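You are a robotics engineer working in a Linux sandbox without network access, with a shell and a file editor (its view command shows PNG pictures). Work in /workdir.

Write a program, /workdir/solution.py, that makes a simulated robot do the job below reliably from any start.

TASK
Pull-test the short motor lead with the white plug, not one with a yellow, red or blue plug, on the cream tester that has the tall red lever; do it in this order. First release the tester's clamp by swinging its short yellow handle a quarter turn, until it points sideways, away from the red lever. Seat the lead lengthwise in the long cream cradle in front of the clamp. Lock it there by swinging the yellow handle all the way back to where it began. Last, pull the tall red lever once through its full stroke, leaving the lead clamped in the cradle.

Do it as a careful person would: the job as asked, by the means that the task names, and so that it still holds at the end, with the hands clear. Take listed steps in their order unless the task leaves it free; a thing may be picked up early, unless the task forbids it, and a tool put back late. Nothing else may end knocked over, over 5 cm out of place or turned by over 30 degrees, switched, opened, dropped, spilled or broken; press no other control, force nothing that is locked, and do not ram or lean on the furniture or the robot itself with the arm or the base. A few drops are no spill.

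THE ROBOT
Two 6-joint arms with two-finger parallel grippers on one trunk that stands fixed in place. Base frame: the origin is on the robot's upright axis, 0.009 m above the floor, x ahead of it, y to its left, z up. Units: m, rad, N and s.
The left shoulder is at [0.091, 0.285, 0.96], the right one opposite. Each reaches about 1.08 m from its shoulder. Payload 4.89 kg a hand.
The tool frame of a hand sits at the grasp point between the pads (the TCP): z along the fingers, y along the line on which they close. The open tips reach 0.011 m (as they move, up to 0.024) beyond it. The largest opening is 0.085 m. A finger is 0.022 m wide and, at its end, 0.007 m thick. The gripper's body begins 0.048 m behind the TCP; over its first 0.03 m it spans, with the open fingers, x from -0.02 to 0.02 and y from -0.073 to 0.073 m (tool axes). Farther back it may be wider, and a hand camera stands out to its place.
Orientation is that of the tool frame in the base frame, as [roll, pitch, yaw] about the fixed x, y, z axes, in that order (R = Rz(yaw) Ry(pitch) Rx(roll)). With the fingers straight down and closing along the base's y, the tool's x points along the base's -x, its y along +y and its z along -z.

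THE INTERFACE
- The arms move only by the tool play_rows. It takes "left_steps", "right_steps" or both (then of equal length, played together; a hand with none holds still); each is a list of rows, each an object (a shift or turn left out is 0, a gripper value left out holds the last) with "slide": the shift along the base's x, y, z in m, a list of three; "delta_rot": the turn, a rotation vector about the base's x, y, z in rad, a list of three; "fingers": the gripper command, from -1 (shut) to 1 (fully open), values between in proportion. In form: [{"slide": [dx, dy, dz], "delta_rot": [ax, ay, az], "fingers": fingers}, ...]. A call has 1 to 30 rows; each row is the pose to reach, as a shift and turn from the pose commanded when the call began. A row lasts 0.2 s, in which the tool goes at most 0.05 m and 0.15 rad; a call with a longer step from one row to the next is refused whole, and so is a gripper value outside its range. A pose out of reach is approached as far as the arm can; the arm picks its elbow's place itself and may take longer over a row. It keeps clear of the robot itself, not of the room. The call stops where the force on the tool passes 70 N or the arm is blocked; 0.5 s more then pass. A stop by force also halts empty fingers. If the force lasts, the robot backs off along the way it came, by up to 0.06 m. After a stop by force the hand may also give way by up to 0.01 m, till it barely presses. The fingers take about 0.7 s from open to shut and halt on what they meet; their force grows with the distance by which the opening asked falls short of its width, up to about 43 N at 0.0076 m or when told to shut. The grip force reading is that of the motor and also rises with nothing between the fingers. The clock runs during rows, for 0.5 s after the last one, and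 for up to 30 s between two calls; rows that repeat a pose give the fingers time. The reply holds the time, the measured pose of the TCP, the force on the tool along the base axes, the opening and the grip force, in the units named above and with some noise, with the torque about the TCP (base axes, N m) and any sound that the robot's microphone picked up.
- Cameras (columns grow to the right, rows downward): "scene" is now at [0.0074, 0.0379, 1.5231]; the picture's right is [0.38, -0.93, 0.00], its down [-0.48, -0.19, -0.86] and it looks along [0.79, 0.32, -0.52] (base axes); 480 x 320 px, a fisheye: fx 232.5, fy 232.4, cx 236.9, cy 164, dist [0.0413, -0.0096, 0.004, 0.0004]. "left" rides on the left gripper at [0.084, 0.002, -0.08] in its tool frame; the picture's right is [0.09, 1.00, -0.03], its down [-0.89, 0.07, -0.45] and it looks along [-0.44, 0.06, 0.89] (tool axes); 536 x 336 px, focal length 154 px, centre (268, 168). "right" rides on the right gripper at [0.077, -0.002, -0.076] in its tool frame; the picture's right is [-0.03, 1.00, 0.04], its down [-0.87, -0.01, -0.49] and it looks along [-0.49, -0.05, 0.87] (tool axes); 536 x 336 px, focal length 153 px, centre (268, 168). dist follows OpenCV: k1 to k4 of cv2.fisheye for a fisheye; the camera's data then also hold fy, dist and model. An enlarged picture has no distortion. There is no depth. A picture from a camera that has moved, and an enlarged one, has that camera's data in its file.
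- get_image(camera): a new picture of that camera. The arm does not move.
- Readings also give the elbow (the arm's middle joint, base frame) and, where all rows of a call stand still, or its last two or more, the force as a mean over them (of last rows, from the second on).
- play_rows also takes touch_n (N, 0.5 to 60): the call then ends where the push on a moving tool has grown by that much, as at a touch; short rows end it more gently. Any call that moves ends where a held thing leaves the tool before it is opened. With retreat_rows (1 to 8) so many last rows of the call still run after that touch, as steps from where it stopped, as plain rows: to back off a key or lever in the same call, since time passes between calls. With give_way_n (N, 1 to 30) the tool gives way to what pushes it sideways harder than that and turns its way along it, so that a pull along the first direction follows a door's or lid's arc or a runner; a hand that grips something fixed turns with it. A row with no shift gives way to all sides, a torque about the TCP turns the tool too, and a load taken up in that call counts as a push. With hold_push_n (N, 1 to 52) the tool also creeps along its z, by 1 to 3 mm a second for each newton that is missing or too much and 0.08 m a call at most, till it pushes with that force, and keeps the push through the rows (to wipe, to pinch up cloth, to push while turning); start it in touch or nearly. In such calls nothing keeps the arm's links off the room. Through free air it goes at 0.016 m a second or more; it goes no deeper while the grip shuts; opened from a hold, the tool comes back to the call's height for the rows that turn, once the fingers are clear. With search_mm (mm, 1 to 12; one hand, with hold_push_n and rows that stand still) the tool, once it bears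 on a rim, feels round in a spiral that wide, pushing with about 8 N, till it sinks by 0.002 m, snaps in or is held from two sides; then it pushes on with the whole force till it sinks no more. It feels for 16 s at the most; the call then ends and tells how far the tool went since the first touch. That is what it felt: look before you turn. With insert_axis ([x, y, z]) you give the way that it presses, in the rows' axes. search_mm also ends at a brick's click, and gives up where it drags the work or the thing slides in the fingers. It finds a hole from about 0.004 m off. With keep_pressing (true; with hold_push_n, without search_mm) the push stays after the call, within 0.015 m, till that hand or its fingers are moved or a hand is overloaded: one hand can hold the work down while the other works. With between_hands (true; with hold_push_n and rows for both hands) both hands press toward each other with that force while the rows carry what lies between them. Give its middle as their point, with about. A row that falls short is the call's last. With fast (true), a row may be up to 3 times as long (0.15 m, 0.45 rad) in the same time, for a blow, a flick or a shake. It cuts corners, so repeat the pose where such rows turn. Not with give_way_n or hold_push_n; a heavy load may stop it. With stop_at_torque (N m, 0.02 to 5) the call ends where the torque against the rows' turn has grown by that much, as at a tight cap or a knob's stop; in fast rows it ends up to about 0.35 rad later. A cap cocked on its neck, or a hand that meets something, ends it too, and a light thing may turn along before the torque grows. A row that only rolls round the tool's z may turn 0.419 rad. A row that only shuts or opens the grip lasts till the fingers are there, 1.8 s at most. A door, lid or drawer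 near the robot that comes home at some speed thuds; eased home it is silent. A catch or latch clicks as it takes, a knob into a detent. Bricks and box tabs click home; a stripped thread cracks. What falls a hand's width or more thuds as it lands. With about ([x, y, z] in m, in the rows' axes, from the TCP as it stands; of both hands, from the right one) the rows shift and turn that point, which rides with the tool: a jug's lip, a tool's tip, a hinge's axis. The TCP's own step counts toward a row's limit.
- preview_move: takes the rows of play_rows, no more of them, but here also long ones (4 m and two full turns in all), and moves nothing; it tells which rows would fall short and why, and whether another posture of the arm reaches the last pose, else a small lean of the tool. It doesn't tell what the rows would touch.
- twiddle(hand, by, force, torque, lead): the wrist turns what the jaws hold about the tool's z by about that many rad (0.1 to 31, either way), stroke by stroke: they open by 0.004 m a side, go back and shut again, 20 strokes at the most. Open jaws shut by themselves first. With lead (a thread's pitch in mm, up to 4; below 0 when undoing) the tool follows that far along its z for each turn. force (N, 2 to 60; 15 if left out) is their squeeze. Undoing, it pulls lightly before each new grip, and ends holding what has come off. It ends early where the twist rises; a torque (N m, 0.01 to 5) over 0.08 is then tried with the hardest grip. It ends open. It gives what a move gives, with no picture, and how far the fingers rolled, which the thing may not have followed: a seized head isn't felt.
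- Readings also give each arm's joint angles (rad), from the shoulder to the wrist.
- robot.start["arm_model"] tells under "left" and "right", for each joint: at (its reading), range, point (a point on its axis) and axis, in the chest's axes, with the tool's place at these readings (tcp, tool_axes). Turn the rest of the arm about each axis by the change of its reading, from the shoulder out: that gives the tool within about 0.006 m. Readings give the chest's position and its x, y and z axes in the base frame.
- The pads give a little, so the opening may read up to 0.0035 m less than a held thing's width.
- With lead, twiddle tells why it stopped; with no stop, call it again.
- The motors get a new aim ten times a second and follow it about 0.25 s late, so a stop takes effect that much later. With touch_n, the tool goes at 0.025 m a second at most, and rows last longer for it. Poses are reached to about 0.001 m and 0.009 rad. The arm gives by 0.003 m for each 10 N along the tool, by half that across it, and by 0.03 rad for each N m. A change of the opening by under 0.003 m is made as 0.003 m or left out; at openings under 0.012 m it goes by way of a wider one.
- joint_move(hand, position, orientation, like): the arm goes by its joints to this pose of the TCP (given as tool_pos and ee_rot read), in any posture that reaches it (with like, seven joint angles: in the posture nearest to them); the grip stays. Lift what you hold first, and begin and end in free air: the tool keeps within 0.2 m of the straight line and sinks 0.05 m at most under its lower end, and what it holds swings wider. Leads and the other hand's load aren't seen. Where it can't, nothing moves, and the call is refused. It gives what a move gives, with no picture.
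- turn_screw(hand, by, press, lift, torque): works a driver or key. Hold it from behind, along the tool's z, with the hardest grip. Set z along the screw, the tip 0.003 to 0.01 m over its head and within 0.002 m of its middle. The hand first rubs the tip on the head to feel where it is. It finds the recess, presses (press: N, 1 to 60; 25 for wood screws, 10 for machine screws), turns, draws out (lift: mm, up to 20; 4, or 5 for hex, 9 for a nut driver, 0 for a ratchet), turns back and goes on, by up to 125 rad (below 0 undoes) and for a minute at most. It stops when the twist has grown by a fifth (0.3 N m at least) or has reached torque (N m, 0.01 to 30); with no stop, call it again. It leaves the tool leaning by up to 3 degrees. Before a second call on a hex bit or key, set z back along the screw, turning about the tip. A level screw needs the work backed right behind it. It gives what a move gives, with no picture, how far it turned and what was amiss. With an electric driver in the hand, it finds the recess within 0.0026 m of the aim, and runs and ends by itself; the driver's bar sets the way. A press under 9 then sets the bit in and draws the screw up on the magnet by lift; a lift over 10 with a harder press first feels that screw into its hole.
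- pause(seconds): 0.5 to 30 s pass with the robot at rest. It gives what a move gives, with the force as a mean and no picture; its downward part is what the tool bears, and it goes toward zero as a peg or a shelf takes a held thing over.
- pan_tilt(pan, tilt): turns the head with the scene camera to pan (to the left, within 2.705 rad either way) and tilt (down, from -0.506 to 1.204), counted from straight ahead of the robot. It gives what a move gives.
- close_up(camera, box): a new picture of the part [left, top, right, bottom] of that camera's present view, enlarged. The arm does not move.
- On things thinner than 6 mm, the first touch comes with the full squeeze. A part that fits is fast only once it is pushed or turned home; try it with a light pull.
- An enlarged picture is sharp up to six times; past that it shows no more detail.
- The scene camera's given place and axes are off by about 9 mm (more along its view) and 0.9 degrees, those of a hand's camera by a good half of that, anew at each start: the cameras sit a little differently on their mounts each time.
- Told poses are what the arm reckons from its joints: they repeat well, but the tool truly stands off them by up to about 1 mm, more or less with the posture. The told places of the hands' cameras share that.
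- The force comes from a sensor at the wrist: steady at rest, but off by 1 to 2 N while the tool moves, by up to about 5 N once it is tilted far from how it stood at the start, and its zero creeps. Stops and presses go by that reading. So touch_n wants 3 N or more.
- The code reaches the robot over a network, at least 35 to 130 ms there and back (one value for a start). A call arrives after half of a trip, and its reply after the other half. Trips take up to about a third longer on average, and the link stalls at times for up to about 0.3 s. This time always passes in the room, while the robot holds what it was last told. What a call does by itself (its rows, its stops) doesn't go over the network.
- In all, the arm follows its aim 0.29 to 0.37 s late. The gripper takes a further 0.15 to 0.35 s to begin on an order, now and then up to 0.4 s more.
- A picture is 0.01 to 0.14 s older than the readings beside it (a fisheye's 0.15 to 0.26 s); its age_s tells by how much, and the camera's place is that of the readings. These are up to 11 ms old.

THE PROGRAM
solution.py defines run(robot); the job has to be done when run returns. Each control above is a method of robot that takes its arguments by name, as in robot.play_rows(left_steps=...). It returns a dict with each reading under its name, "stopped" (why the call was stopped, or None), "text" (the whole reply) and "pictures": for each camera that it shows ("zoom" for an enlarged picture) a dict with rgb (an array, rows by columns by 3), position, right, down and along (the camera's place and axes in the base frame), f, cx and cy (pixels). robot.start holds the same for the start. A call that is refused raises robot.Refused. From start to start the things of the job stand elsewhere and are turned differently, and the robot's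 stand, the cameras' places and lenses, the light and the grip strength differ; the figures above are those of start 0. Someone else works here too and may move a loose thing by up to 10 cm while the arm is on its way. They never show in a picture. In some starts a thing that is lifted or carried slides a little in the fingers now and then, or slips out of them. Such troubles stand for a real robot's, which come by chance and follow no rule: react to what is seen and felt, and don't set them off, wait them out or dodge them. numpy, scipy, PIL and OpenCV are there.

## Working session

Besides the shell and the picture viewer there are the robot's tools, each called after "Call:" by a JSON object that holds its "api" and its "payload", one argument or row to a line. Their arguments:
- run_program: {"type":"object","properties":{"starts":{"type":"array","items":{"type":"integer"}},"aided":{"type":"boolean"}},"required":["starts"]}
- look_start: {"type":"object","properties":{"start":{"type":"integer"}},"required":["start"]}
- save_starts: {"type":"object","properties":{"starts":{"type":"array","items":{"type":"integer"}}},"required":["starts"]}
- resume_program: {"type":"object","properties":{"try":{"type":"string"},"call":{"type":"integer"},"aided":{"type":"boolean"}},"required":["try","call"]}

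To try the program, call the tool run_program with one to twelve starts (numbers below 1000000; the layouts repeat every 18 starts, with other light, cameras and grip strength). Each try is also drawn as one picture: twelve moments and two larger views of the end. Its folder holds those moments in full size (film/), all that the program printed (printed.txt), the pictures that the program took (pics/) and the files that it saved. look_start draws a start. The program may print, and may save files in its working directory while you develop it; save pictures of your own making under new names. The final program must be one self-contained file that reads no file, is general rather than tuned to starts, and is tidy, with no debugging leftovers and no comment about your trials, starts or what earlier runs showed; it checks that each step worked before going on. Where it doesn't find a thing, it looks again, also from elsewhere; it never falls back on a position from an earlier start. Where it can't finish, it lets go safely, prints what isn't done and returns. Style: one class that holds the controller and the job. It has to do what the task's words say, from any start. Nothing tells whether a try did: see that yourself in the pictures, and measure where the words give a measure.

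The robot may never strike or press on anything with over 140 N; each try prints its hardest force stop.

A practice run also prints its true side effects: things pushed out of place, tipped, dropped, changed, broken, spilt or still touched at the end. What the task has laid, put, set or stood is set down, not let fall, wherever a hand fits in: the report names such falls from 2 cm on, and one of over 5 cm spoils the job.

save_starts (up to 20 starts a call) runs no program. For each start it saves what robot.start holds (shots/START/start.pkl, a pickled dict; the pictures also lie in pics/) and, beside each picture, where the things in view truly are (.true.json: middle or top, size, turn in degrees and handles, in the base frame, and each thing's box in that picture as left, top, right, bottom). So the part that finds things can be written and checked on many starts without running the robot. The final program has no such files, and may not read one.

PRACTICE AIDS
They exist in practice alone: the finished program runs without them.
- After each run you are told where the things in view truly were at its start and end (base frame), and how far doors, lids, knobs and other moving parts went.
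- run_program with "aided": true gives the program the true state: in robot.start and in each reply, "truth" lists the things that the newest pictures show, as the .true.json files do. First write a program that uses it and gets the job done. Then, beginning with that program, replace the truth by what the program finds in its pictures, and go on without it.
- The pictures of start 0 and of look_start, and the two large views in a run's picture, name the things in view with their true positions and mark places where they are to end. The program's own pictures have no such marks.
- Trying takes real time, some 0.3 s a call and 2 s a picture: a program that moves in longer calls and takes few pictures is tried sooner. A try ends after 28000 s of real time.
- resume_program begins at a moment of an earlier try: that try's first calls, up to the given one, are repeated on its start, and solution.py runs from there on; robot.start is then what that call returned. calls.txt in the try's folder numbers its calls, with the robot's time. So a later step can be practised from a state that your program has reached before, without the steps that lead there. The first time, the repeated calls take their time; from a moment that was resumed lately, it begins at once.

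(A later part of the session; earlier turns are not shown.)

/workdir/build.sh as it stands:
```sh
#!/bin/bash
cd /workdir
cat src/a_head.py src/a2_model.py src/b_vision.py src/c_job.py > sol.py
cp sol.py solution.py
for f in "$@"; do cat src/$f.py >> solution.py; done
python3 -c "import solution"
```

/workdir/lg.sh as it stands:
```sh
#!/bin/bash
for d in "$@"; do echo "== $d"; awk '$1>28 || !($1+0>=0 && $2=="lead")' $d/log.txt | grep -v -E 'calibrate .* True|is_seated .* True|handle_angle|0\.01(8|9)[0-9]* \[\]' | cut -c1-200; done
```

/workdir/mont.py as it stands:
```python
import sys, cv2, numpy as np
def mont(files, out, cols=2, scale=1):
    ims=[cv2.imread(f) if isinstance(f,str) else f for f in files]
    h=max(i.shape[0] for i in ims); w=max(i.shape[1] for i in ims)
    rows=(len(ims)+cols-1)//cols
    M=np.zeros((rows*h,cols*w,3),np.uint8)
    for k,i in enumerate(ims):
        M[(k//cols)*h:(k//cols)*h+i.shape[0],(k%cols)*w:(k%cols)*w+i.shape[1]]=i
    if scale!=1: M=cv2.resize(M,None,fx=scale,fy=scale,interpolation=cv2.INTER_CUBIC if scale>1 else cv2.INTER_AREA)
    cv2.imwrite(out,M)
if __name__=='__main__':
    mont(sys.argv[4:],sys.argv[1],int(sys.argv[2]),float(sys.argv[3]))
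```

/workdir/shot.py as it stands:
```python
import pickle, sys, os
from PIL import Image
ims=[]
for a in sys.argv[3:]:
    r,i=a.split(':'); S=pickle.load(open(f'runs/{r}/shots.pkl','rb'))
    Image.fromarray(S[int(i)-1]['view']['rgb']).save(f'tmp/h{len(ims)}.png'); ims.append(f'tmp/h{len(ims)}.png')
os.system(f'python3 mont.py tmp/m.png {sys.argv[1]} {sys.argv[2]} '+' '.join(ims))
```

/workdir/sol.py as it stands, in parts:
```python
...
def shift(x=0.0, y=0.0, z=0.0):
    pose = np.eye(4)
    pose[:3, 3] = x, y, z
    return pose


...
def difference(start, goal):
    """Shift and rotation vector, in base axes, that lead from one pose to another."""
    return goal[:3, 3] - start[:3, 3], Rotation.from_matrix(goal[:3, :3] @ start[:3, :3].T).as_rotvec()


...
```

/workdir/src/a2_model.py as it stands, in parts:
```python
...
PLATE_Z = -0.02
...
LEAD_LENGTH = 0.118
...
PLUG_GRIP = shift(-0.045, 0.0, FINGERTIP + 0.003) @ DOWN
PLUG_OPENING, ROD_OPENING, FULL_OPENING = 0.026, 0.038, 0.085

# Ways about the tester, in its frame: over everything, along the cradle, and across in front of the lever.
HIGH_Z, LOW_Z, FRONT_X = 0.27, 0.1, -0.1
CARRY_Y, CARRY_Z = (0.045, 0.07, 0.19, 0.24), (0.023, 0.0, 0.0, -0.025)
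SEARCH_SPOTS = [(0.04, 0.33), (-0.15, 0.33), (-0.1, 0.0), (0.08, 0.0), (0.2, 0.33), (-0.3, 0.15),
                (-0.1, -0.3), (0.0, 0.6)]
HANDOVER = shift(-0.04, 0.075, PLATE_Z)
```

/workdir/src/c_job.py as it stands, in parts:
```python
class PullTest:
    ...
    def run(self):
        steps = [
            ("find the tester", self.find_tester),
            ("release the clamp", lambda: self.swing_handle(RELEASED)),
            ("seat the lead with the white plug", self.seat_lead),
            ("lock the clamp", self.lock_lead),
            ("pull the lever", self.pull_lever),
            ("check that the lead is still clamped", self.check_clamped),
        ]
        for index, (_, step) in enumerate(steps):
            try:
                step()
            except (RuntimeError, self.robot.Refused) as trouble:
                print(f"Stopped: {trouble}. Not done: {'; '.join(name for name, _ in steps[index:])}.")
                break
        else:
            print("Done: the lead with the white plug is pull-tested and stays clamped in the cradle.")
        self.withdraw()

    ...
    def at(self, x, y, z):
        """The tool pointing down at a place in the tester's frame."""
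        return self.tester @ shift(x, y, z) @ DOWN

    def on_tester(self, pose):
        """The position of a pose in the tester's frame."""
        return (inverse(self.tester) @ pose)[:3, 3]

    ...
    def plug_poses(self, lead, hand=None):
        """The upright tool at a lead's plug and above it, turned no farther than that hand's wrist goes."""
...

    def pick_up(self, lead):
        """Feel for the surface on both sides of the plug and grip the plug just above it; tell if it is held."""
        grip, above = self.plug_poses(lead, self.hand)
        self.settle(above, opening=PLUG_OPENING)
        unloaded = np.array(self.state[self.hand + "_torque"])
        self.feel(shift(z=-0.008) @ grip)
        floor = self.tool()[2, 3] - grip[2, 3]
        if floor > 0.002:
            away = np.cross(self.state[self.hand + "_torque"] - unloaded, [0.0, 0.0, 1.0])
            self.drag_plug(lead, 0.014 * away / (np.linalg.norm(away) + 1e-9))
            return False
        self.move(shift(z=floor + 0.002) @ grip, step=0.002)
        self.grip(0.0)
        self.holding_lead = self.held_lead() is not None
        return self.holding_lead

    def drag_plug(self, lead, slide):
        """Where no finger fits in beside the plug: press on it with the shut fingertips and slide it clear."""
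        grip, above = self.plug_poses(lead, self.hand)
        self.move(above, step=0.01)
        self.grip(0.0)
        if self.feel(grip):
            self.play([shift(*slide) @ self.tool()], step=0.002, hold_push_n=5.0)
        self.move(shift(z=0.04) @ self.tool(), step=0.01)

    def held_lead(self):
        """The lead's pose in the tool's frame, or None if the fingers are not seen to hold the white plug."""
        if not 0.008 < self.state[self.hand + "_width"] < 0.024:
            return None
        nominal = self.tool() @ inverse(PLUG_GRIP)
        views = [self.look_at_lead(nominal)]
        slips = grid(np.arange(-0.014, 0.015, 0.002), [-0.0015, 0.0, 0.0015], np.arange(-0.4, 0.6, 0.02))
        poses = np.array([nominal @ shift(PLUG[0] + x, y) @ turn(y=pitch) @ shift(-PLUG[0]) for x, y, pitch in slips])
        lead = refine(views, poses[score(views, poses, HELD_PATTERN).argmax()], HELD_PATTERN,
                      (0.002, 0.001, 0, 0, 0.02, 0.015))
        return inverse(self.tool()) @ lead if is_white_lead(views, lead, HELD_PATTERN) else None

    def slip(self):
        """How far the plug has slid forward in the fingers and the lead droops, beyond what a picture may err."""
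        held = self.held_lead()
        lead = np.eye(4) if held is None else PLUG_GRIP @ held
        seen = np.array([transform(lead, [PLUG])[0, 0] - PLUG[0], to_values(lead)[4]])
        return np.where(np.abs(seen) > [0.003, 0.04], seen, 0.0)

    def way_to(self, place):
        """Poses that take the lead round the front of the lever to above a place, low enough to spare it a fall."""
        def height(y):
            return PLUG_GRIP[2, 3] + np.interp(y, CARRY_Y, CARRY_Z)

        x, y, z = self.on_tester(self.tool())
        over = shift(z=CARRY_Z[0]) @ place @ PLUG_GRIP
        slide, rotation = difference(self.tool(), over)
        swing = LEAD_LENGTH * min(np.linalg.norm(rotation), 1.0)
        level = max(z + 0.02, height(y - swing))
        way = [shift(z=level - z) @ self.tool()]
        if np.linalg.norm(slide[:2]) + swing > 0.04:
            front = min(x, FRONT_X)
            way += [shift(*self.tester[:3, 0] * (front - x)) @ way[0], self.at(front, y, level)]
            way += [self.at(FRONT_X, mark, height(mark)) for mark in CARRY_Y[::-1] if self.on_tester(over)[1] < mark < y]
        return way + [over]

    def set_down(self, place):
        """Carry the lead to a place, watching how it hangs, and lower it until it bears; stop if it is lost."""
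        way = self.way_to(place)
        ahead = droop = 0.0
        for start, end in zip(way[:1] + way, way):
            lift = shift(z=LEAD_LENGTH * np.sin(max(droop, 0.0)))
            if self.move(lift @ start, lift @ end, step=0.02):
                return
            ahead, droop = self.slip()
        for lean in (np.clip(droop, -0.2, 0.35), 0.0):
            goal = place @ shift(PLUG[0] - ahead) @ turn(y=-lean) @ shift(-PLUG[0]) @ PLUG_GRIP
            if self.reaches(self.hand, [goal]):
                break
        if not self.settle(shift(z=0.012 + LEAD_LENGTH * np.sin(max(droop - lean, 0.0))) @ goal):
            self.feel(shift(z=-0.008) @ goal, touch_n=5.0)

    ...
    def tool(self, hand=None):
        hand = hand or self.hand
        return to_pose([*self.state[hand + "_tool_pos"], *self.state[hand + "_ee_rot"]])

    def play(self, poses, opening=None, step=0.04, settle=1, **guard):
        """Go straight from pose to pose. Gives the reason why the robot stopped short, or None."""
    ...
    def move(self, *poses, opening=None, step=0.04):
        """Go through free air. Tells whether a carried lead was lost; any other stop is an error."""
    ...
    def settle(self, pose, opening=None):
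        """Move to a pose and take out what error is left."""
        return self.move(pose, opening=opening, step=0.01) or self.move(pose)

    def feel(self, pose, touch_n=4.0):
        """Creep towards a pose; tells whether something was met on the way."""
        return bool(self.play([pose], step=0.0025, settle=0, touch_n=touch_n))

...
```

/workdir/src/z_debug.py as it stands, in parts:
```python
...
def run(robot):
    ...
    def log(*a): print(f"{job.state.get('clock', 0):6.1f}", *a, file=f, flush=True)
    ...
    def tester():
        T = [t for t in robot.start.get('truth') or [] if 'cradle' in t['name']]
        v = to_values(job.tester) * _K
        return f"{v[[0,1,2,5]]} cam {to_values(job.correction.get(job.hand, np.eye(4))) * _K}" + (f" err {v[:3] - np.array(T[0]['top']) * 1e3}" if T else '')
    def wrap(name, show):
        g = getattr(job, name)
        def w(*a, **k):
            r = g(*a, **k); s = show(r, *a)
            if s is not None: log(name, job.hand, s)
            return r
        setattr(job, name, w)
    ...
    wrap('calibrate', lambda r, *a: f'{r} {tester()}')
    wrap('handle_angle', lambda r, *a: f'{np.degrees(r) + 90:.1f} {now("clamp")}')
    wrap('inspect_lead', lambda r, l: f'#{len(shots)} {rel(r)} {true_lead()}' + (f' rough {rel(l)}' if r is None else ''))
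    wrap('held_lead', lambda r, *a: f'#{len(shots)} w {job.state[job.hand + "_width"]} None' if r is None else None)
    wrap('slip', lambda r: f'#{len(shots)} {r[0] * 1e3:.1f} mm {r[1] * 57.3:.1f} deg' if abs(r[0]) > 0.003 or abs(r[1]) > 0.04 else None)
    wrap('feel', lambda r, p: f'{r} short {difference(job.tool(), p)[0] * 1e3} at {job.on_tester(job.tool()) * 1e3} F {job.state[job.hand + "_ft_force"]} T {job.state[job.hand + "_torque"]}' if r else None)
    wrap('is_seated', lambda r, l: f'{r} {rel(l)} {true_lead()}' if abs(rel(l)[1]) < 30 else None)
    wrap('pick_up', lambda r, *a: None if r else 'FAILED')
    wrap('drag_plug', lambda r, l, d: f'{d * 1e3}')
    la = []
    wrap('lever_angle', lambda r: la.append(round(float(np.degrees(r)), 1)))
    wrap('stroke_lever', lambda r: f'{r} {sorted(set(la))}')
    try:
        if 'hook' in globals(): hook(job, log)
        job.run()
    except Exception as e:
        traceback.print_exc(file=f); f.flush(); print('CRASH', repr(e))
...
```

```bash
cd /workdir && awk '$1>121 && $1<136' runs/017_start15/log.txt | sed 's/  */ /g' | cut -c1-140; python3 shot.py 2 0.9 017_start15:16 017_start15:18
```

```text
 122.3 feel left True short [-0.2 0.1 -6.4] at [-90.7 351.9 -27.6] F [0.1, -0.2, 1.2] T [0.05, -0.03, 0.01]
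 126.0 lead in hand [-0.2 0.2 0.5 0.3 0. 0. ]
 131.4 ! left [ 0.5 -0.3 0.1] 0.0 ['stopped in row 5 (left hand): the held thing left the tool; the commanded pose is now the measured one']
 131.4 lead lies [-55.6 344.9 -50.9 0. 0. 0.6]
```

View /workdir/tmp/m.png

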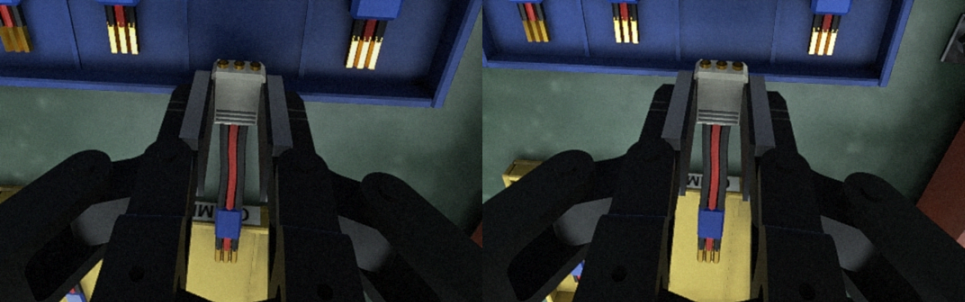

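```bash
cd /workdir && python3 - <<'E'
p='src/c_job.py'; s=open(p).read()
a=s.index("    def pick_up(self"); b=s.index("    def held_lead(self):")
s=s[:a]+'''    def pick_up(self, lead):
        """Feel for the surface on both sides of the plug and grip the plug just above it; tell if it is held."""
        grip, above = self.plug_poses(lead, self.hand)
        self.settle(above, opening=PLUG_OPENING)
        self.feel(shift(z=-0.008) @ grip)
        floor = self.tool()[2, 3] - grip[2, 3]
        if floor > 0.002:
            self.drag_plug(grip, above)
            return False
        self.move(shift(z=floor + 0.002) @ grip, step=0.002)
        self.grip(0.0)
        self.holding_lead = self.held_lead() is not None
        return self.holding_lead

    def drag_plug(self, grip, above):
        """A finger has landed on something beside the plug: feel which one, and slide the plug the other way."""
        self.play([shift(z=-0.002) @ self.tool()], settle=3)
        torque = np.array(self.state[self.hand + "_torque"])
        self.move(above, step=0.01)
        self.grip(0.0)
        away = np.cross(torque - self.state[self.hand + "_torque"], [0.0, 0.0, 1.0])
        if self.feel(grip):
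            slide = 0.014 * away / (np.linalg.norm(away) + 1e-9)
            self.play([shift(*slide) @ self.tool()], step=0.002, hold_push_n=5.0)
        self.move(shift(z=0.04) @ self.tool(), step=0.01)

'''+s[b:]
a=s.index("    def way_to("); b=s.index("        for lean in (np.clip(droop")
s=s[:a]+'''    def legs_to(self, place):
        """The legs of a way round the front of the lever to above a place, low so that a fall does no harm."""
        def height(y):
            return PLUG_GRIP[2, 3] + np.interp(y, CARRY_Y, CARRY_Z)

        x, y, z = self.on_tester(self.tool())
        over = shift(z=CARRY_Z[0]) @ place @ PLUG_GRIP
        slide, rotation = difference(self.tool(), over)
        swing = LEAD_LENGTH * min(np.linalg.norm(rotation), 1.0)
        level = max(z + 0.02, height(y - swing))
        lifted = shift(z=level - z) @ self.tool()
        if np.linalg.norm(slide[:2]) + swing < 0.04:
            return [[lifted], [lifted, over]]
        front = min(x, FRONT_X)
        across = [lifted, shift(*self.tester[:3, 0] * (front - x)) @ lifted, self.at(front, y, level)]
        across += [self.at(FRONT_X, mark, height(mark)) for mark in CARRY_Y[::-1] if self.on_tester(over)[1] < mark < y]
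        return [[lifted], across, [across[-1], over]]

    def set_down(self, place):
        """Carry the lead to a place, watching how it hangs, and lower it until it bears; stop if it is lost."""
        ahead = droop = 0.0
        for leg in self.legs_to(place):
            lift = shift(z=LEAD_LENGTH * np.sin(max(droop, 0.0)))
            if self.move(*(lift @ pose for pose in leg), step=0.02):
                return
            ahead, droop = self.slip()
'''+s[b:]
open(p,'w').write(s)
E
cat > src/y_wall.py <<'E'


def hook(job, log):
    set_down = job.set_down
    places = [shift(-0.06, 0.219, -0.066), shift(-0.02, 0.183, -0.066)]
    def staged(place):
        if not places: return set_down(place)
        p = job.tester @ places.pop(0) @ PLUG_GRIP
        job.move(shift(z=0.06) @ job.tool(), shift(z=0.06) @ p, step=0.02)
        job.feel(shift(z=-0.004) @ p); log('STAGED WALL')
    job.set_down = staged
    job.pull_lever = job.check_clamped = job.lock_lead = lambda: None
E
./build.sh z_debug y_wall
```

```text
(no output)
```

Call:
{"api": "run_program", "payload": {
  "starts": [33],
  "aided": true
}}

```text
start 33: the program ran to its end; ended at 272 s after 127 calls; force stops 0; side effects: none; picture: runs/018_start33/film.png
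truly, at the start (base frame, m): pull tester clamp middle [0.716, 0.062, 0.881], turned to 90.0 degrees (shut 0.0, open 90.0); finished motor lead middle [0.655, 0.418, 0.795], turned -88.0 degrees; pull tester cradle top [0.581, 0.064, 0.85], turned -91.0 degrees; pull tester lever middle [0.652, 0.168, 0.961], turned to -0.0 degrees (shut 0.0, open 60.0); pull tester zero button middle [0.472, -0.053, 0.838], slid to -0.0 (shut 0.0, open 0.004); pull tester power switch middle [0.473, 0.042, 0.844], turned to 0.0 degrees (shut 0.0, open 90.0); pull tester jaw middle [0.642, 0.063, 0.858], turned to 92.0 degrees (shut 0.0, open 94.0); finished motor lead middle [0.648, 0.37, 0.795], turned -85.0 degrees; finished motor lead middle [0.651, 0.324, 0.795], turned -86.0 degrees; crimped lead tray middle [0.649, 0.393, 0.792], turned -87.0 degrees; finished motor lead middle [0.648, 0.459, 0.795], turned -86.0 degrees; sleeved lead tray middle [0.425, 0.392, 0.792], turned -87.0 degrees; crimped motor lead middle [0.426, 0.368, 0.795], turned -87.0 degrees; crimped motor lead middle [0.431, 0.323, 0.795], turned -85.0 degrees; crimped motor lead middle [0.423, 0.459, 0.795], turned -88.0 degrees
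truly, at the end (base frame, m): pull tester clamp middle [0.681, 0.027, 0.881], turned to 0.0 degrees (shut 0.0, open 90.0); finished motor lead middle [0.581, 0.063, 0.856], turned -90.0 degrees; pull tester cradle top [0.581, 0.064, 0.85], turned -91.0 degrees; pull tester lever middle [0.652, 0.168, 0.961], turned to -0.0 degrees (shut 0.0, open 60.0); pull tester jaw middle [0.654, 0.063, 0.87], turned to 0.0 degrees (shut 0.0, open 94.0); pull tester power switch middle [0.473, 0.042, 0.844], turned to 0.0 degrees (shut 0.0, open 90.0); pull tester zero button middle [0.472, -0.053, 0.838], slid to -0.0 (shut 0.0, open 0.004); finished motor lead middle [0.651, 0.324, 0.795], turned -86.0 degrees; circlip tube middle [0.833, -0.071, 0.836], turned 177.0 degrees; crimped motor lead middle [0.431, 0.323, 0.795], turned -85.0 degrees
truly, parts that move: pull tester clamp turns from 0 (shut) to 90 (open) degrees: 90 at the start, -0 to 90 on the way, 0 at the end; pull tester lever turns from 0 (shut) to 60 (open) degrees: -0 at the start, -0 to -0 on the way, -0 at the end; pull tester zero button slides from 0 (shut) to 4 (open) mm: -0 at the start, -0 to -0 on the way, -0 at the end; pull tester power switch turns from 0 (shut) to 90 (open) degrees: 0 at the start, 0 to 0 on the way, 0 at the end; pull tester jaw turns from 0 (shut) to 94 (open) degrees: 92 at the start, -0 to 92 on the way, 0 at the end; sleeve heater heat dial turns from 0 (shut) to 100 (open) degrees: 0 at the start, 0 to 0 on the way, 0 at the end; sleeve heater fan turns from 0 (shut) to 360 (open) degrees: 0 at the start, 0 to 0 on the way, 0 at the end; sleeve heater nozzle slides from 0 (shut) to 80 (open) mm: 0 at the start, 0 to 0 on the way, 0 at the end
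Done: the lead with the white plug is pull-tested and stays clamped in the cradle.
```

```bash
cd /workdir && for d in runs/018_*; do ./lg.sh $d | grep -v -E "lead in hand|slip left|lead lies" | sed 's/  */ /g; s/ F \[.*//' | cut -c1-150 | head -34; done
```

```text
== runs/018_start33
 80.7 inspect_lead left #10 [ 70. 354.4 -59.7 -0. 0.2 3.1] true [ 71.5 355.5 -60.5 0. 0. 2.5] tilt 0
 89.4 feel left True short [-0.7 0.1 -3.7] at [ 25.8 351.9 -37.3]
 93.0 ! left [ 0.2 0. -0.1] 0.0 ['stopped in row 5 (left hand): the held thing left the tool; the commanded pose is now the measured one']
 108.0 feel left True short [-27.4 -27.9 -16.1] at [-77.9 247.1 -27.4]
 108.0 STAGED WALL
 134.9 inspect_lead left #15 [ 70.8 353.8 -60.2 0. 0.1 3.4] true [ 72.5 354.5 -60.5 0. 0. 3.5] tilt 0
 143.5 feel left True short [ 0.6 -0. -4.3] at [ 25.3 351.1 -37.3]
 156.3 feel left True short [ 0.2 -0.6 -13.9] at [-65.2 183.6 -29.6]
 156.3 STAGED WALL
 156.3 ! left [-0.5 17.4 0.2] 0.0248 []
 168.5 inspect_lead left #19 [-19.7 184.1 -66.8 0. -0.7 0.4] true [-20.2 184.8 -64.5 0. 0. -0.5] tilt 0
 173.6 feel left True short [ -0.3 -0.3 -46.8] at [-64.5 184. -2.1]
 182.5 feel left True short [ 0.2 -0.4 -10.6] at [-65. 184.1 -30.3]
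 186.9 drag_plug left [[-1000. 0.1 0. 517.4]
 [ 0.1 1000. -0. 247.3]
 [ -0. 0. -1000. 857.3]
 [ 0. 0. 0. 1000. ]]
 186.9 pick_up left FAILED
 198.4 inspect_lead left #22 [-17.9 196.9 -68.1 -0. -1.4 0.9] true [-19.3 197.8 -64.5 0. 0. -0.5] tilt 0
 206.3 feel left True short [ -0.3 0.3 -12.3] at [-62.8 195.9 -38.4]
 215.9 feel left True short [ 0.5 0.1 -12.6] at [-63.6 196.1 -30.1]
 220.4 drag_plug left [[-1000. -7.1 0. 519.2]
 [ -7.1 1000. 0. 259.8]
 [ -0. 0. -1000. 855.5]
 [ 0. 0. 0. 1000. ]]
 220.4 pick_up left FAILED
 231.6 inspect_lead left #25 [-13. 209.2 -67.2 0. -1.1 1. ] true [-13.4 209.8 -64.5 0. 0. -0.5] tilt 0
 239.9 feel left True short [-0.6 -0.6 -8.4] at [-57.6 209.1 -41.2]
 257.3 feel left True short [ 0.4 0.1 -8.7] at [-45.4 -0.1 27.2]
 269.1 inspect_lead left #32 [-0.7 -0.4 -0.8 -0. -0.4 -0.2] true [ 0.3 -0.1 0.5 0. 0. 0.5] tilt 0
```

```bash
cd /workdir && python3 - <<'E'
p='src/c_job.py'; s=open(p).read()
s=s.replace("        if floor > 0.002:\n","        if floor > 0.003:\n").replace("self.move(shift(z=floor + 0.002) @ grip, step=0.002)","self.move(shift(z=np.clip(0.0, floor + 0.0005, floor + 0.002)) @ grip, step=0.002)")
s=s.replace("""            except (RuntimeError, self.robot.Refused) as trouble:
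                print(f"Stopped""","""            except (RuntimeError, ValueError, self.robot.Refused) as trouble:
                print(f"Stopped""")
open(p,'w').write(s)
p='src/a2_model.py'; s=open(p).read()
a=s.index("# Ways about the tester")
s=s[:a]+'''# Ways about the tester, in its frame: over everything, along the cradle, and across in front of the lever.
HIGH_Z, LOW_Z, FRONT_X = 0.27, 0.1, -0.1
# The height of a carried lead on its way across: over the cradle, the plate and the bench.
CARRY_Y, CARRY_Z = (0.045, 0.07, 0.19, 0.24), (0.023, 0.0, 0.0, -0.025)
# The parts of the bench that are searched in turn, and a free place where one hand can leave the lead for the other.
SEARCH_SPOTS = [(0.04, 0.33), (0.15, 0.36), (-0.15, 0.33), (-0.1, 0.0), (0.08, 0.0), (-0.3, 0.15),
                (-0.1, -0.3), (0.0, 0.6)]
HANDOVER = shift(-0.04, 0.075, PLATE_Z)
'''
open(p,'w').write(s)
p='src/z_debug.py'; s=open(p).read()
s=s.replace("wrap('drag_plug', lambda r, l, d: f'{d * 1e3}')","wrap('drag_plug', lambda r, *a: '')")
open(p,'w').write(s)
E
./build.sh; awk 'length>120{print FILENAME": "FNR}' solution.py; python3 -m pyflakes solution.py 2>&1 | head; wc solution.py; cp solution.py final_v1.py; sed -n '/# ---- The lead ----/,/# ---- The lever ----/p' solution.py | sed -n '36,80p'
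```

```text
python3.13: No module named pyflakes
  850  4771 42083 solution.py

    def find_lead(self, expected):
        """The exact pose of the white-plugged lead: look where it is expected, then all over the bench."""
        heights = self.tester[2, 3] + np.arange(-0.08, 0.025, 0.006)
        spots = SEARCH_SPOTS * 2
        if expected is not None:
            spots = [None, self.on_tester(expected)[:2]] + spots
        for spot in spots:
            if spot is None:
                view = self.look_at_lead(expected)
            else:
                x, y = spot
                self.use("left" if y > 0.12 else self.hand)
                self.travel(self.within_reach(self.at(np.clip(x + 0.02, -0.15, 0.08), np.clip(y, -0.1, 0.36), HIGH_Z)),
                            opening=FULL_OPENING)
                view = self.look(transform(self.tester, grid([x - 0.16, x + 0.16], [y - 0.2, y + 0.2], [-0.05])), 0)
            lead = spot_lead([view], heights)
            if lead is not None:
                lead = self.inspect_lead(lead)
            if lead is not None:
                return lead
        raise RuntimeError("no lead with a white plug is in sight")

    def inspect_lead(self, lead):
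        """Come down over the lead's plug and measure its pose from two places; None if it is not there."""
        hands = HANDS if self.on_tester(lead)[1] < 0.12 else HANDS[:1]  # the right wrist would meet the lever
        hands = [hand for hand in hands if self.reaches(hand, self.plug_poses(lead, hand))]
        if not hands:
            raise RuntimeError("the lead lies out of reach")
        self.use(max(hands, key=lambda hand: self.reaches(hand, self.plug_poses(self.tester))))
        views = []
        for ahead, above in ((0.04, 0.09), (0.0, 0.048)):
            stand = self.within_reach(self.plug_poses(lead, self.hand)[0] @ shift(-ahead, 0.0, -above))
            if not views:
                self.come_over(stand, ROD_OPENING)
            if self.play([stand], ROD_OPENING, step=0.005, settle=2, touch_n=6.0):
                self.move(shift(z=0.02) @ self.tool(), step=0.01)
            views.append(self.look_at_lead(lead))
            lead = spot_lead(views, lead[2, 3] + np.arange(-0.016, 0.025, 0.004))
            if lead is None:
                return None
        return lead

    def plug_poses(self, lead, hand=None):
        """The upright tool at a lead's plug and above it, turned no farther than that hand's wrist goes."""
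```

Call:
{"api": "run_program", "payload": {
  "starts": [20016,20035,31016,41025,52024,63005]
}}

```text
start 20016: the program ran to its end; ended at 204 s after 100 calls; force stops 0; side effects: none; picture: runs/019_start20016/film.png
truly, at the start (base frame, m): pull tester clamp middle [0.756, 0.063, 0.867], turned to 90.0 degrees (shut 0.0, open 90.0); finished motor lead middle [0.671, 0.433, 0.78], turned -95.0 degrees; pull tester cradle top [0.621, 0.068, 0.836], turned -92.0 degrees; pull tester lever middle [0.695, 0.17, 0.947], turned to -0.0 degrees (shut 0.0, open 60.0); finished motor lead middle [0.674, 0.338, 0.78], turned -92.0 degrees; shim tube middle [0.795, 0.304, 0.822], turned 100.0 degrees; finished motor lead middle [0.676, 0.385, 0.78], turned -91.0 degrees; crimped lead tray middle [0.679, 0.407, 0.778], turned -94.0 degrees; finished motor lead middle [0.685, 0.473, 0.78], turned -92.0 degrees; crimped motor lead middle [0.47, 0.344, 0.78], turned -92.0 degrees; pull tester zero button middle [0.508, -0.044, 0.823], slid to -0.0 (shut 0.0, open 0.004); crimped motor lead middle [0.472, 0.39, 0.78], turned -95.0 degrees; sleeved lead tray middle [0.475, 0.413, 0.778], turned -94.0 degrees; pull tester jaw middle [0.682, 0.066, 0.843], turned to 92.0 degrees (shut 0.0, open 94.0); pull tester power switch middle [0.512, 0.05, 0.83], turned to 0.0 degrees (shut 0.0, open 90.0); crimped motor lead middle [0.481, 0.48, 0.78], turned -95.0 degrees
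truly, at the end (base frame, m): pull tester clamp middle [0.756, 0.062, 0.867], turned to 89.1 degrees (shut 0.0, open 90.0); finished motor lead middle [0.621, 0.067, 0.841], turned -93.0 degrees; pull tester cradle top [0.621, 0.068, 0.836], turned -92.0 degrees; pull tester lever middle [0.695, 0.17, 0.947], turned to -0.0 degrees (shut 0.0, open 60.0); pull tester power switch middle [0.512, 0.05, 0.83], turned to 0.0 degrees (shut 0.0, open 90.0); pull tester jaw middle [0.682, 0.066, 0.843], turned to 91.1 degrees (shut 0.0, open 94.0); pull tester zero button middle [0.508, -0.044, 0.823], slid to -0.0 (shut 0.0, open 0.004); shim tube middle [0.795, 0.304, 0.822], turned 100.0 degrees; finished motor lead middle [0.674, 0.338, 0.78], turned -92.0 degrees; crimped motor lead middle [0.47, 0.344, 0.78], turned -92.0 degrees
truly, parts that move: pull tester clamp turns from 0 (shut) to 90 (open) degrees: 90 at the start, -0 to 90 on the way, 89.1 at the end; pull tester lever turns from 0 (shut) to 60 (open) degrees: -0 at the start, -0 to 60 on the way, -0 at the end; pull tester zero button slides from 0 (shut) to 4 (open) mm: -0 at the start, -0 to -0 on the way, -0 at the end; pull tester jaw turns from 0 (shut) to 94 (open) degrees: 92 at the start, -0 to 92 on the way, 91.1 at the end; pull tester power switch turns from 0 (shut) to 90 (open) degrees: 0 at the start, 0 to 0 on the way, 0 at the end; sleeve heater heat dial turns from 0 (shut) to 100 (open) degrees: 0 at the start, 0 to 0 on the way, 0 at the end; sleeve heater nozzle slides from 0 (shut) to 80 (open) mm: 0 at the start, 0 to 0 on the way, 0 at the end; sleeve heater power switch turns from 0 (shut) to 90 (open) degrees: 0 at the start, 0 to 0 on the way, 0 at the end
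Done: the lead with the white plug is pull-tested and stays clamped in the cradle.

start 20035: the program ran to its end; ended at 335 s after 155 calls; force stops 0; side effects: none; picture: runs/019_start20035/film.png
truly, at the start (base frame, m): pull tester clamp middle [0.733, -0.183, 0.878], turned to 90.0 degrees (shut 0.0, open 90.0); finished motor lead middle [0.614, 0.125, 0.791], turned -89.0 degrees; pull tester cradle top [0.597, -0.185, 0.847], turned -89.0 degrees; pull tester lever middle [0.666, -0.079, 0.958], turned to -0.0 degrees (shut 0.0, open 60.0); iced tea bottle cap middle [0.543, -0.367, 1.026], turned -101.0 degrees; iced tea bottle middle [0.544, -0.367, 0.928], turned -101.0 degrees; pull tester zero button middle [0.491, -0.304, 0.834], slid to -0.0 (shut 0.0, open 0.004); pull tester power switch middle [0.49, -0.209, 0.841], turned to 0.0 degrees (shut 0.0, open 90.0); pull tester jaw middle [0.658, -0.184, 0.854], turned to 92.0 degrees (shut 0.0, open 94.0); crimped motor lead middle [0.41, 0.031, 0.791], turned -82.0 degrees; crimped motor lead middle [0.403, 0.076, 0.791], turned -84.0 degrees; sleeved lead tray middle [0.401, 0.099, 0.789], turned -84.0 degrees; crimped motor lead middle [0.395, 0.166, 0.791], turned -85.0 degrees
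truly, at the end (base frame, m): pull tester clamp middle [0.733, -0.184, 0.878], turned to 89.3 degrees (shut 0.0, open 90.0); finished motor lead middle [0.597, -0.185, 0.852], turned -89.0 degrees; pull tester cradle top [0.597, -0.185, 0.847], turned -89.0 degrees; pull tester lever middle [0.666, -0.079, 0.958], turned to -0.0 degrees (shut 0.0, open 60.0); iced tea bottle cap middle [0.543, -0.367, 1.026], turned -101.0 degrees; iced tea bottle middle [0.544, -0.367, 0.928], turned -101.0 degrees; pull tester power switch middle [0.49, -0.209, 0.841], turned to 0.0 degrees (shut 0.0, open 90.0); pull tester jaw middle [0.658, -0.184, 0.855], turned to 91.3 degrees (shut 0.0, open 94.0); pull tester zero button middle [0.491, -0.304, 0.834], slid to -0.0 (shut 0.0, open 0.004); finished motor lead middle [0.608, 0.037, 0.791], turned -88.0 degrees; crimped motor lead middle [0.41, 0.031, 0.791], turned -82.0 degrees; finished motor lead middle [0.607, 0.083, 0.791], turned -88.0 degrees; crimped lead tray middle [0.609, 0.106, 0.789], turned -90.0 degrees; crimped motor lead middle [0.403, 0.076, 0.791], turned -84.0 degrees
truly, parts that move: pull tester clamp turns from 0 (shut) to 90 (open) degrees: 90 at the start, -0 to 90 on the way, 89.3 at the end; pull tester lever turns from 0 (shut) to 60 (open) degrees: -0 at the start, -0 to 60 on the way, -0 at the end; pull tester zero button slides from 0 (shut) to 4 (open) mm: -0 at the start, -0 to -0 on the way, -0 at the end; pull tester power switch turns from 0 (shut) to 90 (open) degrees: 0 at the start, 0 to 0 on the way, 0 at the end; pull tester jaw turns from 0 (shut) to 94 (open) degrees: 92 at the start, -0 to 92 on the way, 91.3 at the end; sleeve heater fan turns from 0 (shut) to 360 (open) degrees: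 0 at the start, 0 to 0 on the way, 0 at the end; sleeve heater nozzle slides from 0 (shut) to 80 (open) mm: 0 at the start, 0 to 0 on the way, 0 at the end; sleeve heater heat dial turns from 0 (shut) to 100 (open) degrees: 0 at the start, 0 to 0 on the way, 0 at the end
Done: the lead with the white plug is pull-tested and stays clamped in the cradle.

start 31016: the program ran to its end; ended at 207 s after 99 calls; force stops 0; side effects: none; picture: runs/019_start31016/film.png
truly, at the start (base frame, m): pull tester clamp middle [0.699, -0.088, 0.879], turned to 90.0 degrees (shut 0.0, open 90.0); finished motor lead middle [0.571, 0.191, 0.792], turned -84.0 degrees; pull tester cradle top [0.564, -0.088, 0.848], turned -90.0 degrees; pull tester lever middle [0.634, 0.017, 0.959], turned to -0.0 degrees (shut 0.0, open 60.0); pull tester zero button middle [0.456, -0.205, 0.835], slid to -0.0 (shut 0.0, open 0.004); pull tester power switch middle [0.456, -0.11, 0.842], turned to 0.0 degrees (shut 0.0, open 90.0); pull tester jaw middle [0.625, -0.088, 0.855], turned to 92.0 degrees (shut 0.0, open 94.0); finished motor lead middle [0.569, 0.154, 0.792], turned -86.0 degrees; crimped motor lead middle [0.369, 0.157, 0.792], turned -95.0 degrees; finished motor lead middle [0.572, 0.108, 0.792], turned -86.0 degrees; crimped motor lead middle [0.367, 0.111, 0.792], turned -93.0 degrees; sleeved lead tray middle [0.372, 0.18, 0.79], turned -95.0 degrees; crimped lead tray middle [0.571, 0.177, 0.79], turned -88.0 degrees; crimped motor lead middle [0.379, 0.246, 0.792], turned -96.0 degrees; finished motor lead middle [0.57, 0.243, 0.792], turned -86.0 degrees
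truly, at the end (base frame, m): pull tester clamp middle [0.699, -0.089, 0.879], turned to 89.3 degrees (shut 0.0, open 90.0); finished motor lead middle [0.562, -0.09, 0.853], turned -90.0 degrees; pull tester cradle top [0.564, -0.088, 0.848], turned -90.0 degrees; pull tester lever middle [0.634, 0.017, 0.959], turned to -0.0 degrees (shut 0.0, open 60.0); pull tester power switch middle [0.456, -0.11, 0.842], turned to 0.0 degrees (shut 0.0, open 90.0); pull tester jaw middle [0.625, -0.088, 0.856], turned to 91.3 degrees (shut 0.0, open 94.0); pull tester zero button middle [0.456, -0.205, 0.835], slid to -0.0 (shut 0.0, open 0.004); finished motor lead middle [0.572, 0.108, 0.792], turned -86.0 degrees; finished motor lead middle [0.569, 0.154, 0.792], turned -86.0 degrees; crimped motor lead middle [0.367, 0.111, 0.792], turned -93.0 degrees; crimped lead tray middle [0.571, 0.177, 0.79], turned -88.0 degrees; crimped motor lead middle [0.369, 0.157, 0.792], turned -95.0 degrees; shim tube middle [0.84, 0.022, 0.834], turned 53.0 degrees; sleeved lead tray middle [0.372, 0.18, 0.79], turned -95.0 degrees
truly, parts that move: pull tester clamp turns from 0 (shut) to 90 (open) degrees: 90 at the start, -0 to 90 on the way, 89.3 at the end; pull tester lever turns from 0 (shut) to 60 (open) degrees: -0 at the start, -0 to 60 on the way, -0 at the end; pull tester zero button slides from 0 (shut) to 4 (open) mm: -0 at the start, -0 to -0 on the way, -0 at the end; pull tester power switch turns from 0 (shut) to 90 (open) degrees: 0 at the start, 0 to 0 on the way, 0 at the end; pull tester jaw turns from 0 (shut) to 94 (open) degrees: 92 at the start, -0 to 92 on the way, 91.3 at the end; sleeve heater heat dial turns from 0 (shut) to 100 (open) degrees: 0 at the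 start, 0 to 0 on the way, 0 at the end; sleeve heater fan turns from 0 (shut) to 360 (open) degrees: 0 at the start, 0 to 0 on the way, 0 at the end
Done: the lead with the white plug is pull-tested and stays clamped in the cradle.

start 41025: the program ran to its end; ended at 259 s after 116 calls; force stops 0; side effects: none; picture: runs/019_start41025/film.png
truly, at the start (base frame, m): pull tester clamp middle [0.757, -0.203, 0.882], turned to 90.0 degrees (shut 0.0, open 90.0); finished motor lead middle [0.532, 0.133, 0.795], turned -91.0 degrees; pull tester cradle top [0.622, -0.217, 0.851], turned -84.0 degrees; pull tester lever middle [0.681, -0.105, 0.962], turned to -0.0 degrees (shut 0.0, open 60.0); pull tester zero button middle [0.527, -0.346, 0.838], slid to -0.0 (shut 0.0, open 0.004); finished motor lead middle [0.526, 0.088, 0.795], turned -85.0 degrees; finished motor lead middle [0.526, 0.177, 0.795], turned -86.0 degrees; finished motor lead middle [0.53, 0.041, 0.795], turned -85.0 degrees; crimped lead tray middle [0.527, 0.111, 0.793], turned -87.0 degrees; sleeved lead tray middle [0.32, 0.093, 0.793], turned -79.0 degrees; pull tester power switch middle [0.517, -0.251, 0.844], turned to 0.0 degrees (shut 0.0, open 90.0); crimped motor lead middle [0.323, 0.07, 0.795], turned -80.0 degrees; crimped motor lead middle [0.334, 0.025, 0.795], turned -77.0 degrees; crimped motor lead middle [0.309, 0.159, 0.795], turned -80.0 degrees; pull tester jaw middle [0.683, -0.211, 0.858], turned to 92.0 degrees (shut 0.0, open 94.0); sleeve heater heat dial middle [0.45, 0.38, 0.844], turned to 0.0 degrees (shut 0.0, open 100.0)
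truly, at the end (base frame, m): pull tester clamp middle [0.757, -0.203, 0.882], turned to 89.5 degrees (shut 0.0, open 90.0); finished motor lead middle [0.623, -0.218, 0.856], turned -84.0 degrees; pull tester cradle top [0.622, -0.217, 0.851], turned -84.0 degrees; pull tester lever middle [0.681, -0.105, 0.962], turned to -0.0 degrees (shut 0.0, open 60.0); pull tester power switch middle [0.517, -0.251, 0.844], turned to 0.0 degrees (shut 0.0, open 90.0); pull tester jaw middle [0.683, -0.211, 0.858], turned to 91.4 degrees (shut 0.0, open 94.0); pull tester zero button middle [0.527, -0.346, 0.838], slid to -0.0 (shut 0.0, open 0.004); finished motor lead middle [0.53, 0.041, 0.795], turned -85.0 degrees; finished motor lead middle [0.526, 0.088, 0.795], turned -85.0 degrees
truly, parts that move: pull tester clamp turns from 0 (shut) to 90 (open) degrees: 90 at the start, -0 to 90 on the way, 89.5 at the end; pull tester lever turns from 0 (shut) to 60 (open) degrees: -0 at the start, -0 to 60 on the way, -0 at the end; pull tester zero button slides from 0 (shut) to 4 (open) mm: -0 at the start, -0 to -0 on the way, -0 at the end; pull tester power switch turns from 0 (shut) to 90 (open) degrees: 0 at the start, 0 to 0 on the way, 0 at the end; pull tester jaw turns from 0 (shut) to 94 (open) degrees: 92 at the start, -0 to 92 on the way, 91.4 at the end; sleeve heater heat dial turns from 0 (shut) to 100 (open) degrees: 0 at the start, 0 to 0 on the way, 0 at the end; sleeve heater fan turns from 0 (shut) to 360 (open) degrees: 0 at the start, 0 to 0 on the way, 0 at the end; sleeve heater nozzle slides from 0 (shut) to 80 (open) mm: 0 at the start, 0 to 0 on the way, 0 at the end
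Done: the lead with the white plug is pull-tested and stays clamped in the cradle.

start 52024: the program ran to its end; ended at 237 s after 112 calls; force stops 0; side effects: none; picture: runs/019_start52024/film.png
truly, at the start (base frame, m): pull tester clamp middle [0.729, -0.127, 0.869], turned to 90.0 degrees (shut 0.0, open 90.0); finished motor lead middle [0.648, 0.268, 0.782], turned -93.0 degrees; pull tester cradle top [0.595, -0.114, 0.838], turned -95.0 degrees; pull tester lever middle [0.673, -0.016, 0.949], turned to -0.0 degrees (shut 0.0, open 60.0); finished motor lead middle [0.635, 0.167, 0.782], turned -98.0 degrees; finished motor lead middle [0.642, 0.213, 0.782], turned -98.0 degrees; pull tester zero button middle [0.477, -0.222, 0.825], slid to -0.0 (shut 0.0, open 0.004); crimped motor lead middle [0.42, 0.195, 0.782], turned -89.0 degrees; crimped lead tray middle [0.648, 0.235, 0.78], turned -100.0 degrees; crimped motor lead middle [0.419, 0.241, 0.782], turned -91.0 degrees; sleeved lead tray middle [0.42, 0.264, 0.78], turned -91.0 degrees; finished motor lead middle [0.661, 0.3, 0.782], turned -98.0 degrees; pull tester jaw middle [0.656, -0.12, 0.846], turned to 92.0 degrees (shut 0.0, open 94.0); crimped motor lead middle [0.421, 0.331, 0.782], turned -92.0 degrees; pull tester power switch middle [0.485, -0.127, 0.832], turned to 0.0 degrees (shut 0.0, open 90.0); shaft tube middle [0.819, 0.008, 0.824], turned 55.0 degrees
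truly, at the end (base frame, m): pull tester clamp middle [0.729, -0.127, 0.869], turned to 89.3 degrees (shut 0.0, open 90.0); finished motor lead middle [0.595, -0.115, 0.843], turned -96.0 degrees; pull tester cradle top [0.595, -0.114, 0.838], turned -95.0 degrees; pull tester lever middle [0.673, -0.016, 0.949], turned to -0.0 degrees (shut 0.0, open 60.0); pull tester power switch middle [0.485, -0.127, 0.832], turned to 0.0 degrees (shut 0.0, open 90.0); pull tester jaw middle [0.656, -0.12, 0.846], turned to 91.3 degrees (shut 0.0, open 94.0); pull tester zero button middle [0.477, -0.222, 0.825], slid to -0.0 (shut 0.0, open 0.004); shaft tube middle [0.819, 0.008, 0.824], turned 55.0 degrees; finished motor lead middle [0.635, 0.167, 0.782], turned -98.0 degrees
truly, parts that move: pull tester clamp turns from 0 (shut) to 90 (open) degrees: 90 at the start, -0 to 90 on the way, 89.3 at the end; pull tester lever turns from 0 (shut) to 60 (open) degrees: -0 at the start, -0 to 60 on the way, -0 at the end; pull tester zero button slides from 0 (shut) to 4 (open) mm: -0 at the start, -0 to -0 on the way, -0 at the end; pull tester jaw turns from 0 (shut) to 94 (open) degrees: 92 at the start, -0 to 92 on the way, 91.3 at the end; pull tester power switch turns from 0 (shut) to 90 (open) degrees: 0 at the start, 0 to 0 on the way, 0 at the end; sleeve heater heat dial turns from 0 (shut) to 100 (open) degrees: 0 at the start, 0 to 0 on the way, 0 at the end; sleeve heater fan turns from 0 (shut) to 360 (open) degrees: 0 at the start, 0 to 0 on the way, 0 at the end; sleeve heater nozzle slides from 0 (shut) to 80 (open) mm: 0 at the start, 0 to 0 on the way, 0 at the end
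Done: the lead with the white plug is pull-tested and stays clamped in the cradle.

start 63005: the program ran to its end; ended at 219 s after 99 calls; force stops 0; side effects: none; picture: runs/019_start63005/film.png
truly, at the start (base frame, m): pull tester clamp middle [0.784, 0.115, 0.885], turned to 90.0 degrees (shut 0.0, open 90.0); finished motor lead middle [0.776, 0.471, 0.798], turned -78.0 degrees; pull tester cradle top [0.649, 0.113, 0.854], turned -89.0 degrees; pull tester lever middle [0.717, 0.219, 0.965], turned to -0.0 degrees (shut 0.0, open 60.0); pull tester zero button middle [0.543, -0.006, 0.841], slid to -0.0 (shut 0.0, open 0.004); crimped motor lead middle [0.585, 0.377, 0.798], turned -90.0 degrees; crimped motor lead middle [0.585, 0.423, 0.798], turned -93.0 degrees; pull tester power switch middle [0.541, 0.089, 0.848], turned to 0.0 degrees (shut 0.0, open 90.0); sleeved lead tray middle [0.586, 0.446, 0.796], turned -93.0 degrees; crimped motor lead middle [0.591, 0.513, 0.798], turned -93.0 degrees
truly, at the end (base frame, m): pull tester clamp middle [0.784, 0.115, 0.885], turned to 89.1 degrees (shut 0.0, open 90.0); finished motor lead middle [0.65, 0.113, 0.859], turned -89.0 degrees; pull tester cradle top [0.649, 0.113, 0.854], turned -89.0 degrees; pull tester lever middle [0.717, 0.219, 0.965], turned to -0.0 degrees (shut 0.0, open 60.0); pull tester power switch middle [0.541, 0.089, 0.848], turned to 0.0 degrees (shut 0.0, open 90.0); pull tester jaw middle [0.71, 0.114, 0.862], turned to 91.1 degrees (shut 0.0, open 94.0); pull tester zero button middle [0.543, -0.006, 0.841], slid to -0.0 (shut 0.0, open 0.004); crimped motor lead middle [0.585, 0.377, 0.798], turned -90.0 degrees; circlip tube middle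 [0.912, 0.178, 0.84], turned -151.0 degrees
truly, parts that move: pull tester clamp turns from 0 (shut) to 90 (open) degrees: 90 at the start, -0 to 90 on the way, 89.1 at the end; pull tester lever turns from 0 (shut) to 60 (open) degrees: -0 at the start, -0 to 60 on the way, -0 at the end; pull tester zero button slides from 0 (shut) to 4 (open) mm: -0 at the start, -0 to -0 on the way, -0 at the end; pull tester power switch turns from 0 (shut) to 90 (open) degrees: 0 at the start, 0 to 0 on the way, 0 at the end; pull tester jaw turns from 0 (shut) to 94 (open) degrees: 92 at the start, -0 to 92 on the way, 91.1 at the end; sleeve heater heat dial turns from 0 (shut) to 100 (open) degrees: 0 at the start, 0 to 0 on the way, 0 at the end; sleeve heater fan turns from 0 (shut) to 360 (open) degrees: 0 at the start, 0 to 0 on the way, 0 at the end; sleeve heater nozzle slides from 0 (shut) to 80 (open) mm: 0 at the start, 0 to 0 on the way, 0 at the end
Done: the lead with the white plug is pull-tested and stays clamped in the cradle.
```

```bash
cd /workdir && cmp solution.py final_v1.py && ls runs | tail -12 && for d in runs/019_*; do echo $d; wc -l $d/calls.txt; grep -c "left the tool" $d/calls.txt; cat $d/printed.txt; done; ls runs/019_start20035
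```

```text
016_start2
016_start4
016_start6
017_start15
017_start2
018_start33
019_start20016
019_start20035
019_start31016
019_start41025
019_start52024
019_start63005
runs/019_start20016
100 runs/019_start20016/calls.txt
0
Done: the lead with the white plug is pull-tested and stays clamped in the cradle.
runs/019_start20035
155 runs/019_start20035/calls.txt
0
Done: the lead with the white plug is pull-tested and stays clamped in the cradle.
runs/019_start31016
99 runs/019_start31016/calls.txt
0
Done: the lead with the white plug is pull-tested and stays clamped in the cradle.
runs/019_start41025
116 runs/019_start41025/calls.txt
0
Done: the lead with the white plug is pull-tested and stays clamped in the cradle.
runs/019_start52024
112 runs/019_start52024/calls.txt
0
Done: the lead with the white plug is pull-tested and stays clamped in the cradle.
runs/019_start63005
99 runs/019_start63005/calls.txt
0
Done: the lead with the white plug is pull-tested and stays clamped in the cradle.
calls.txt
film
film.png
pics
printed.txt
solution.py
```

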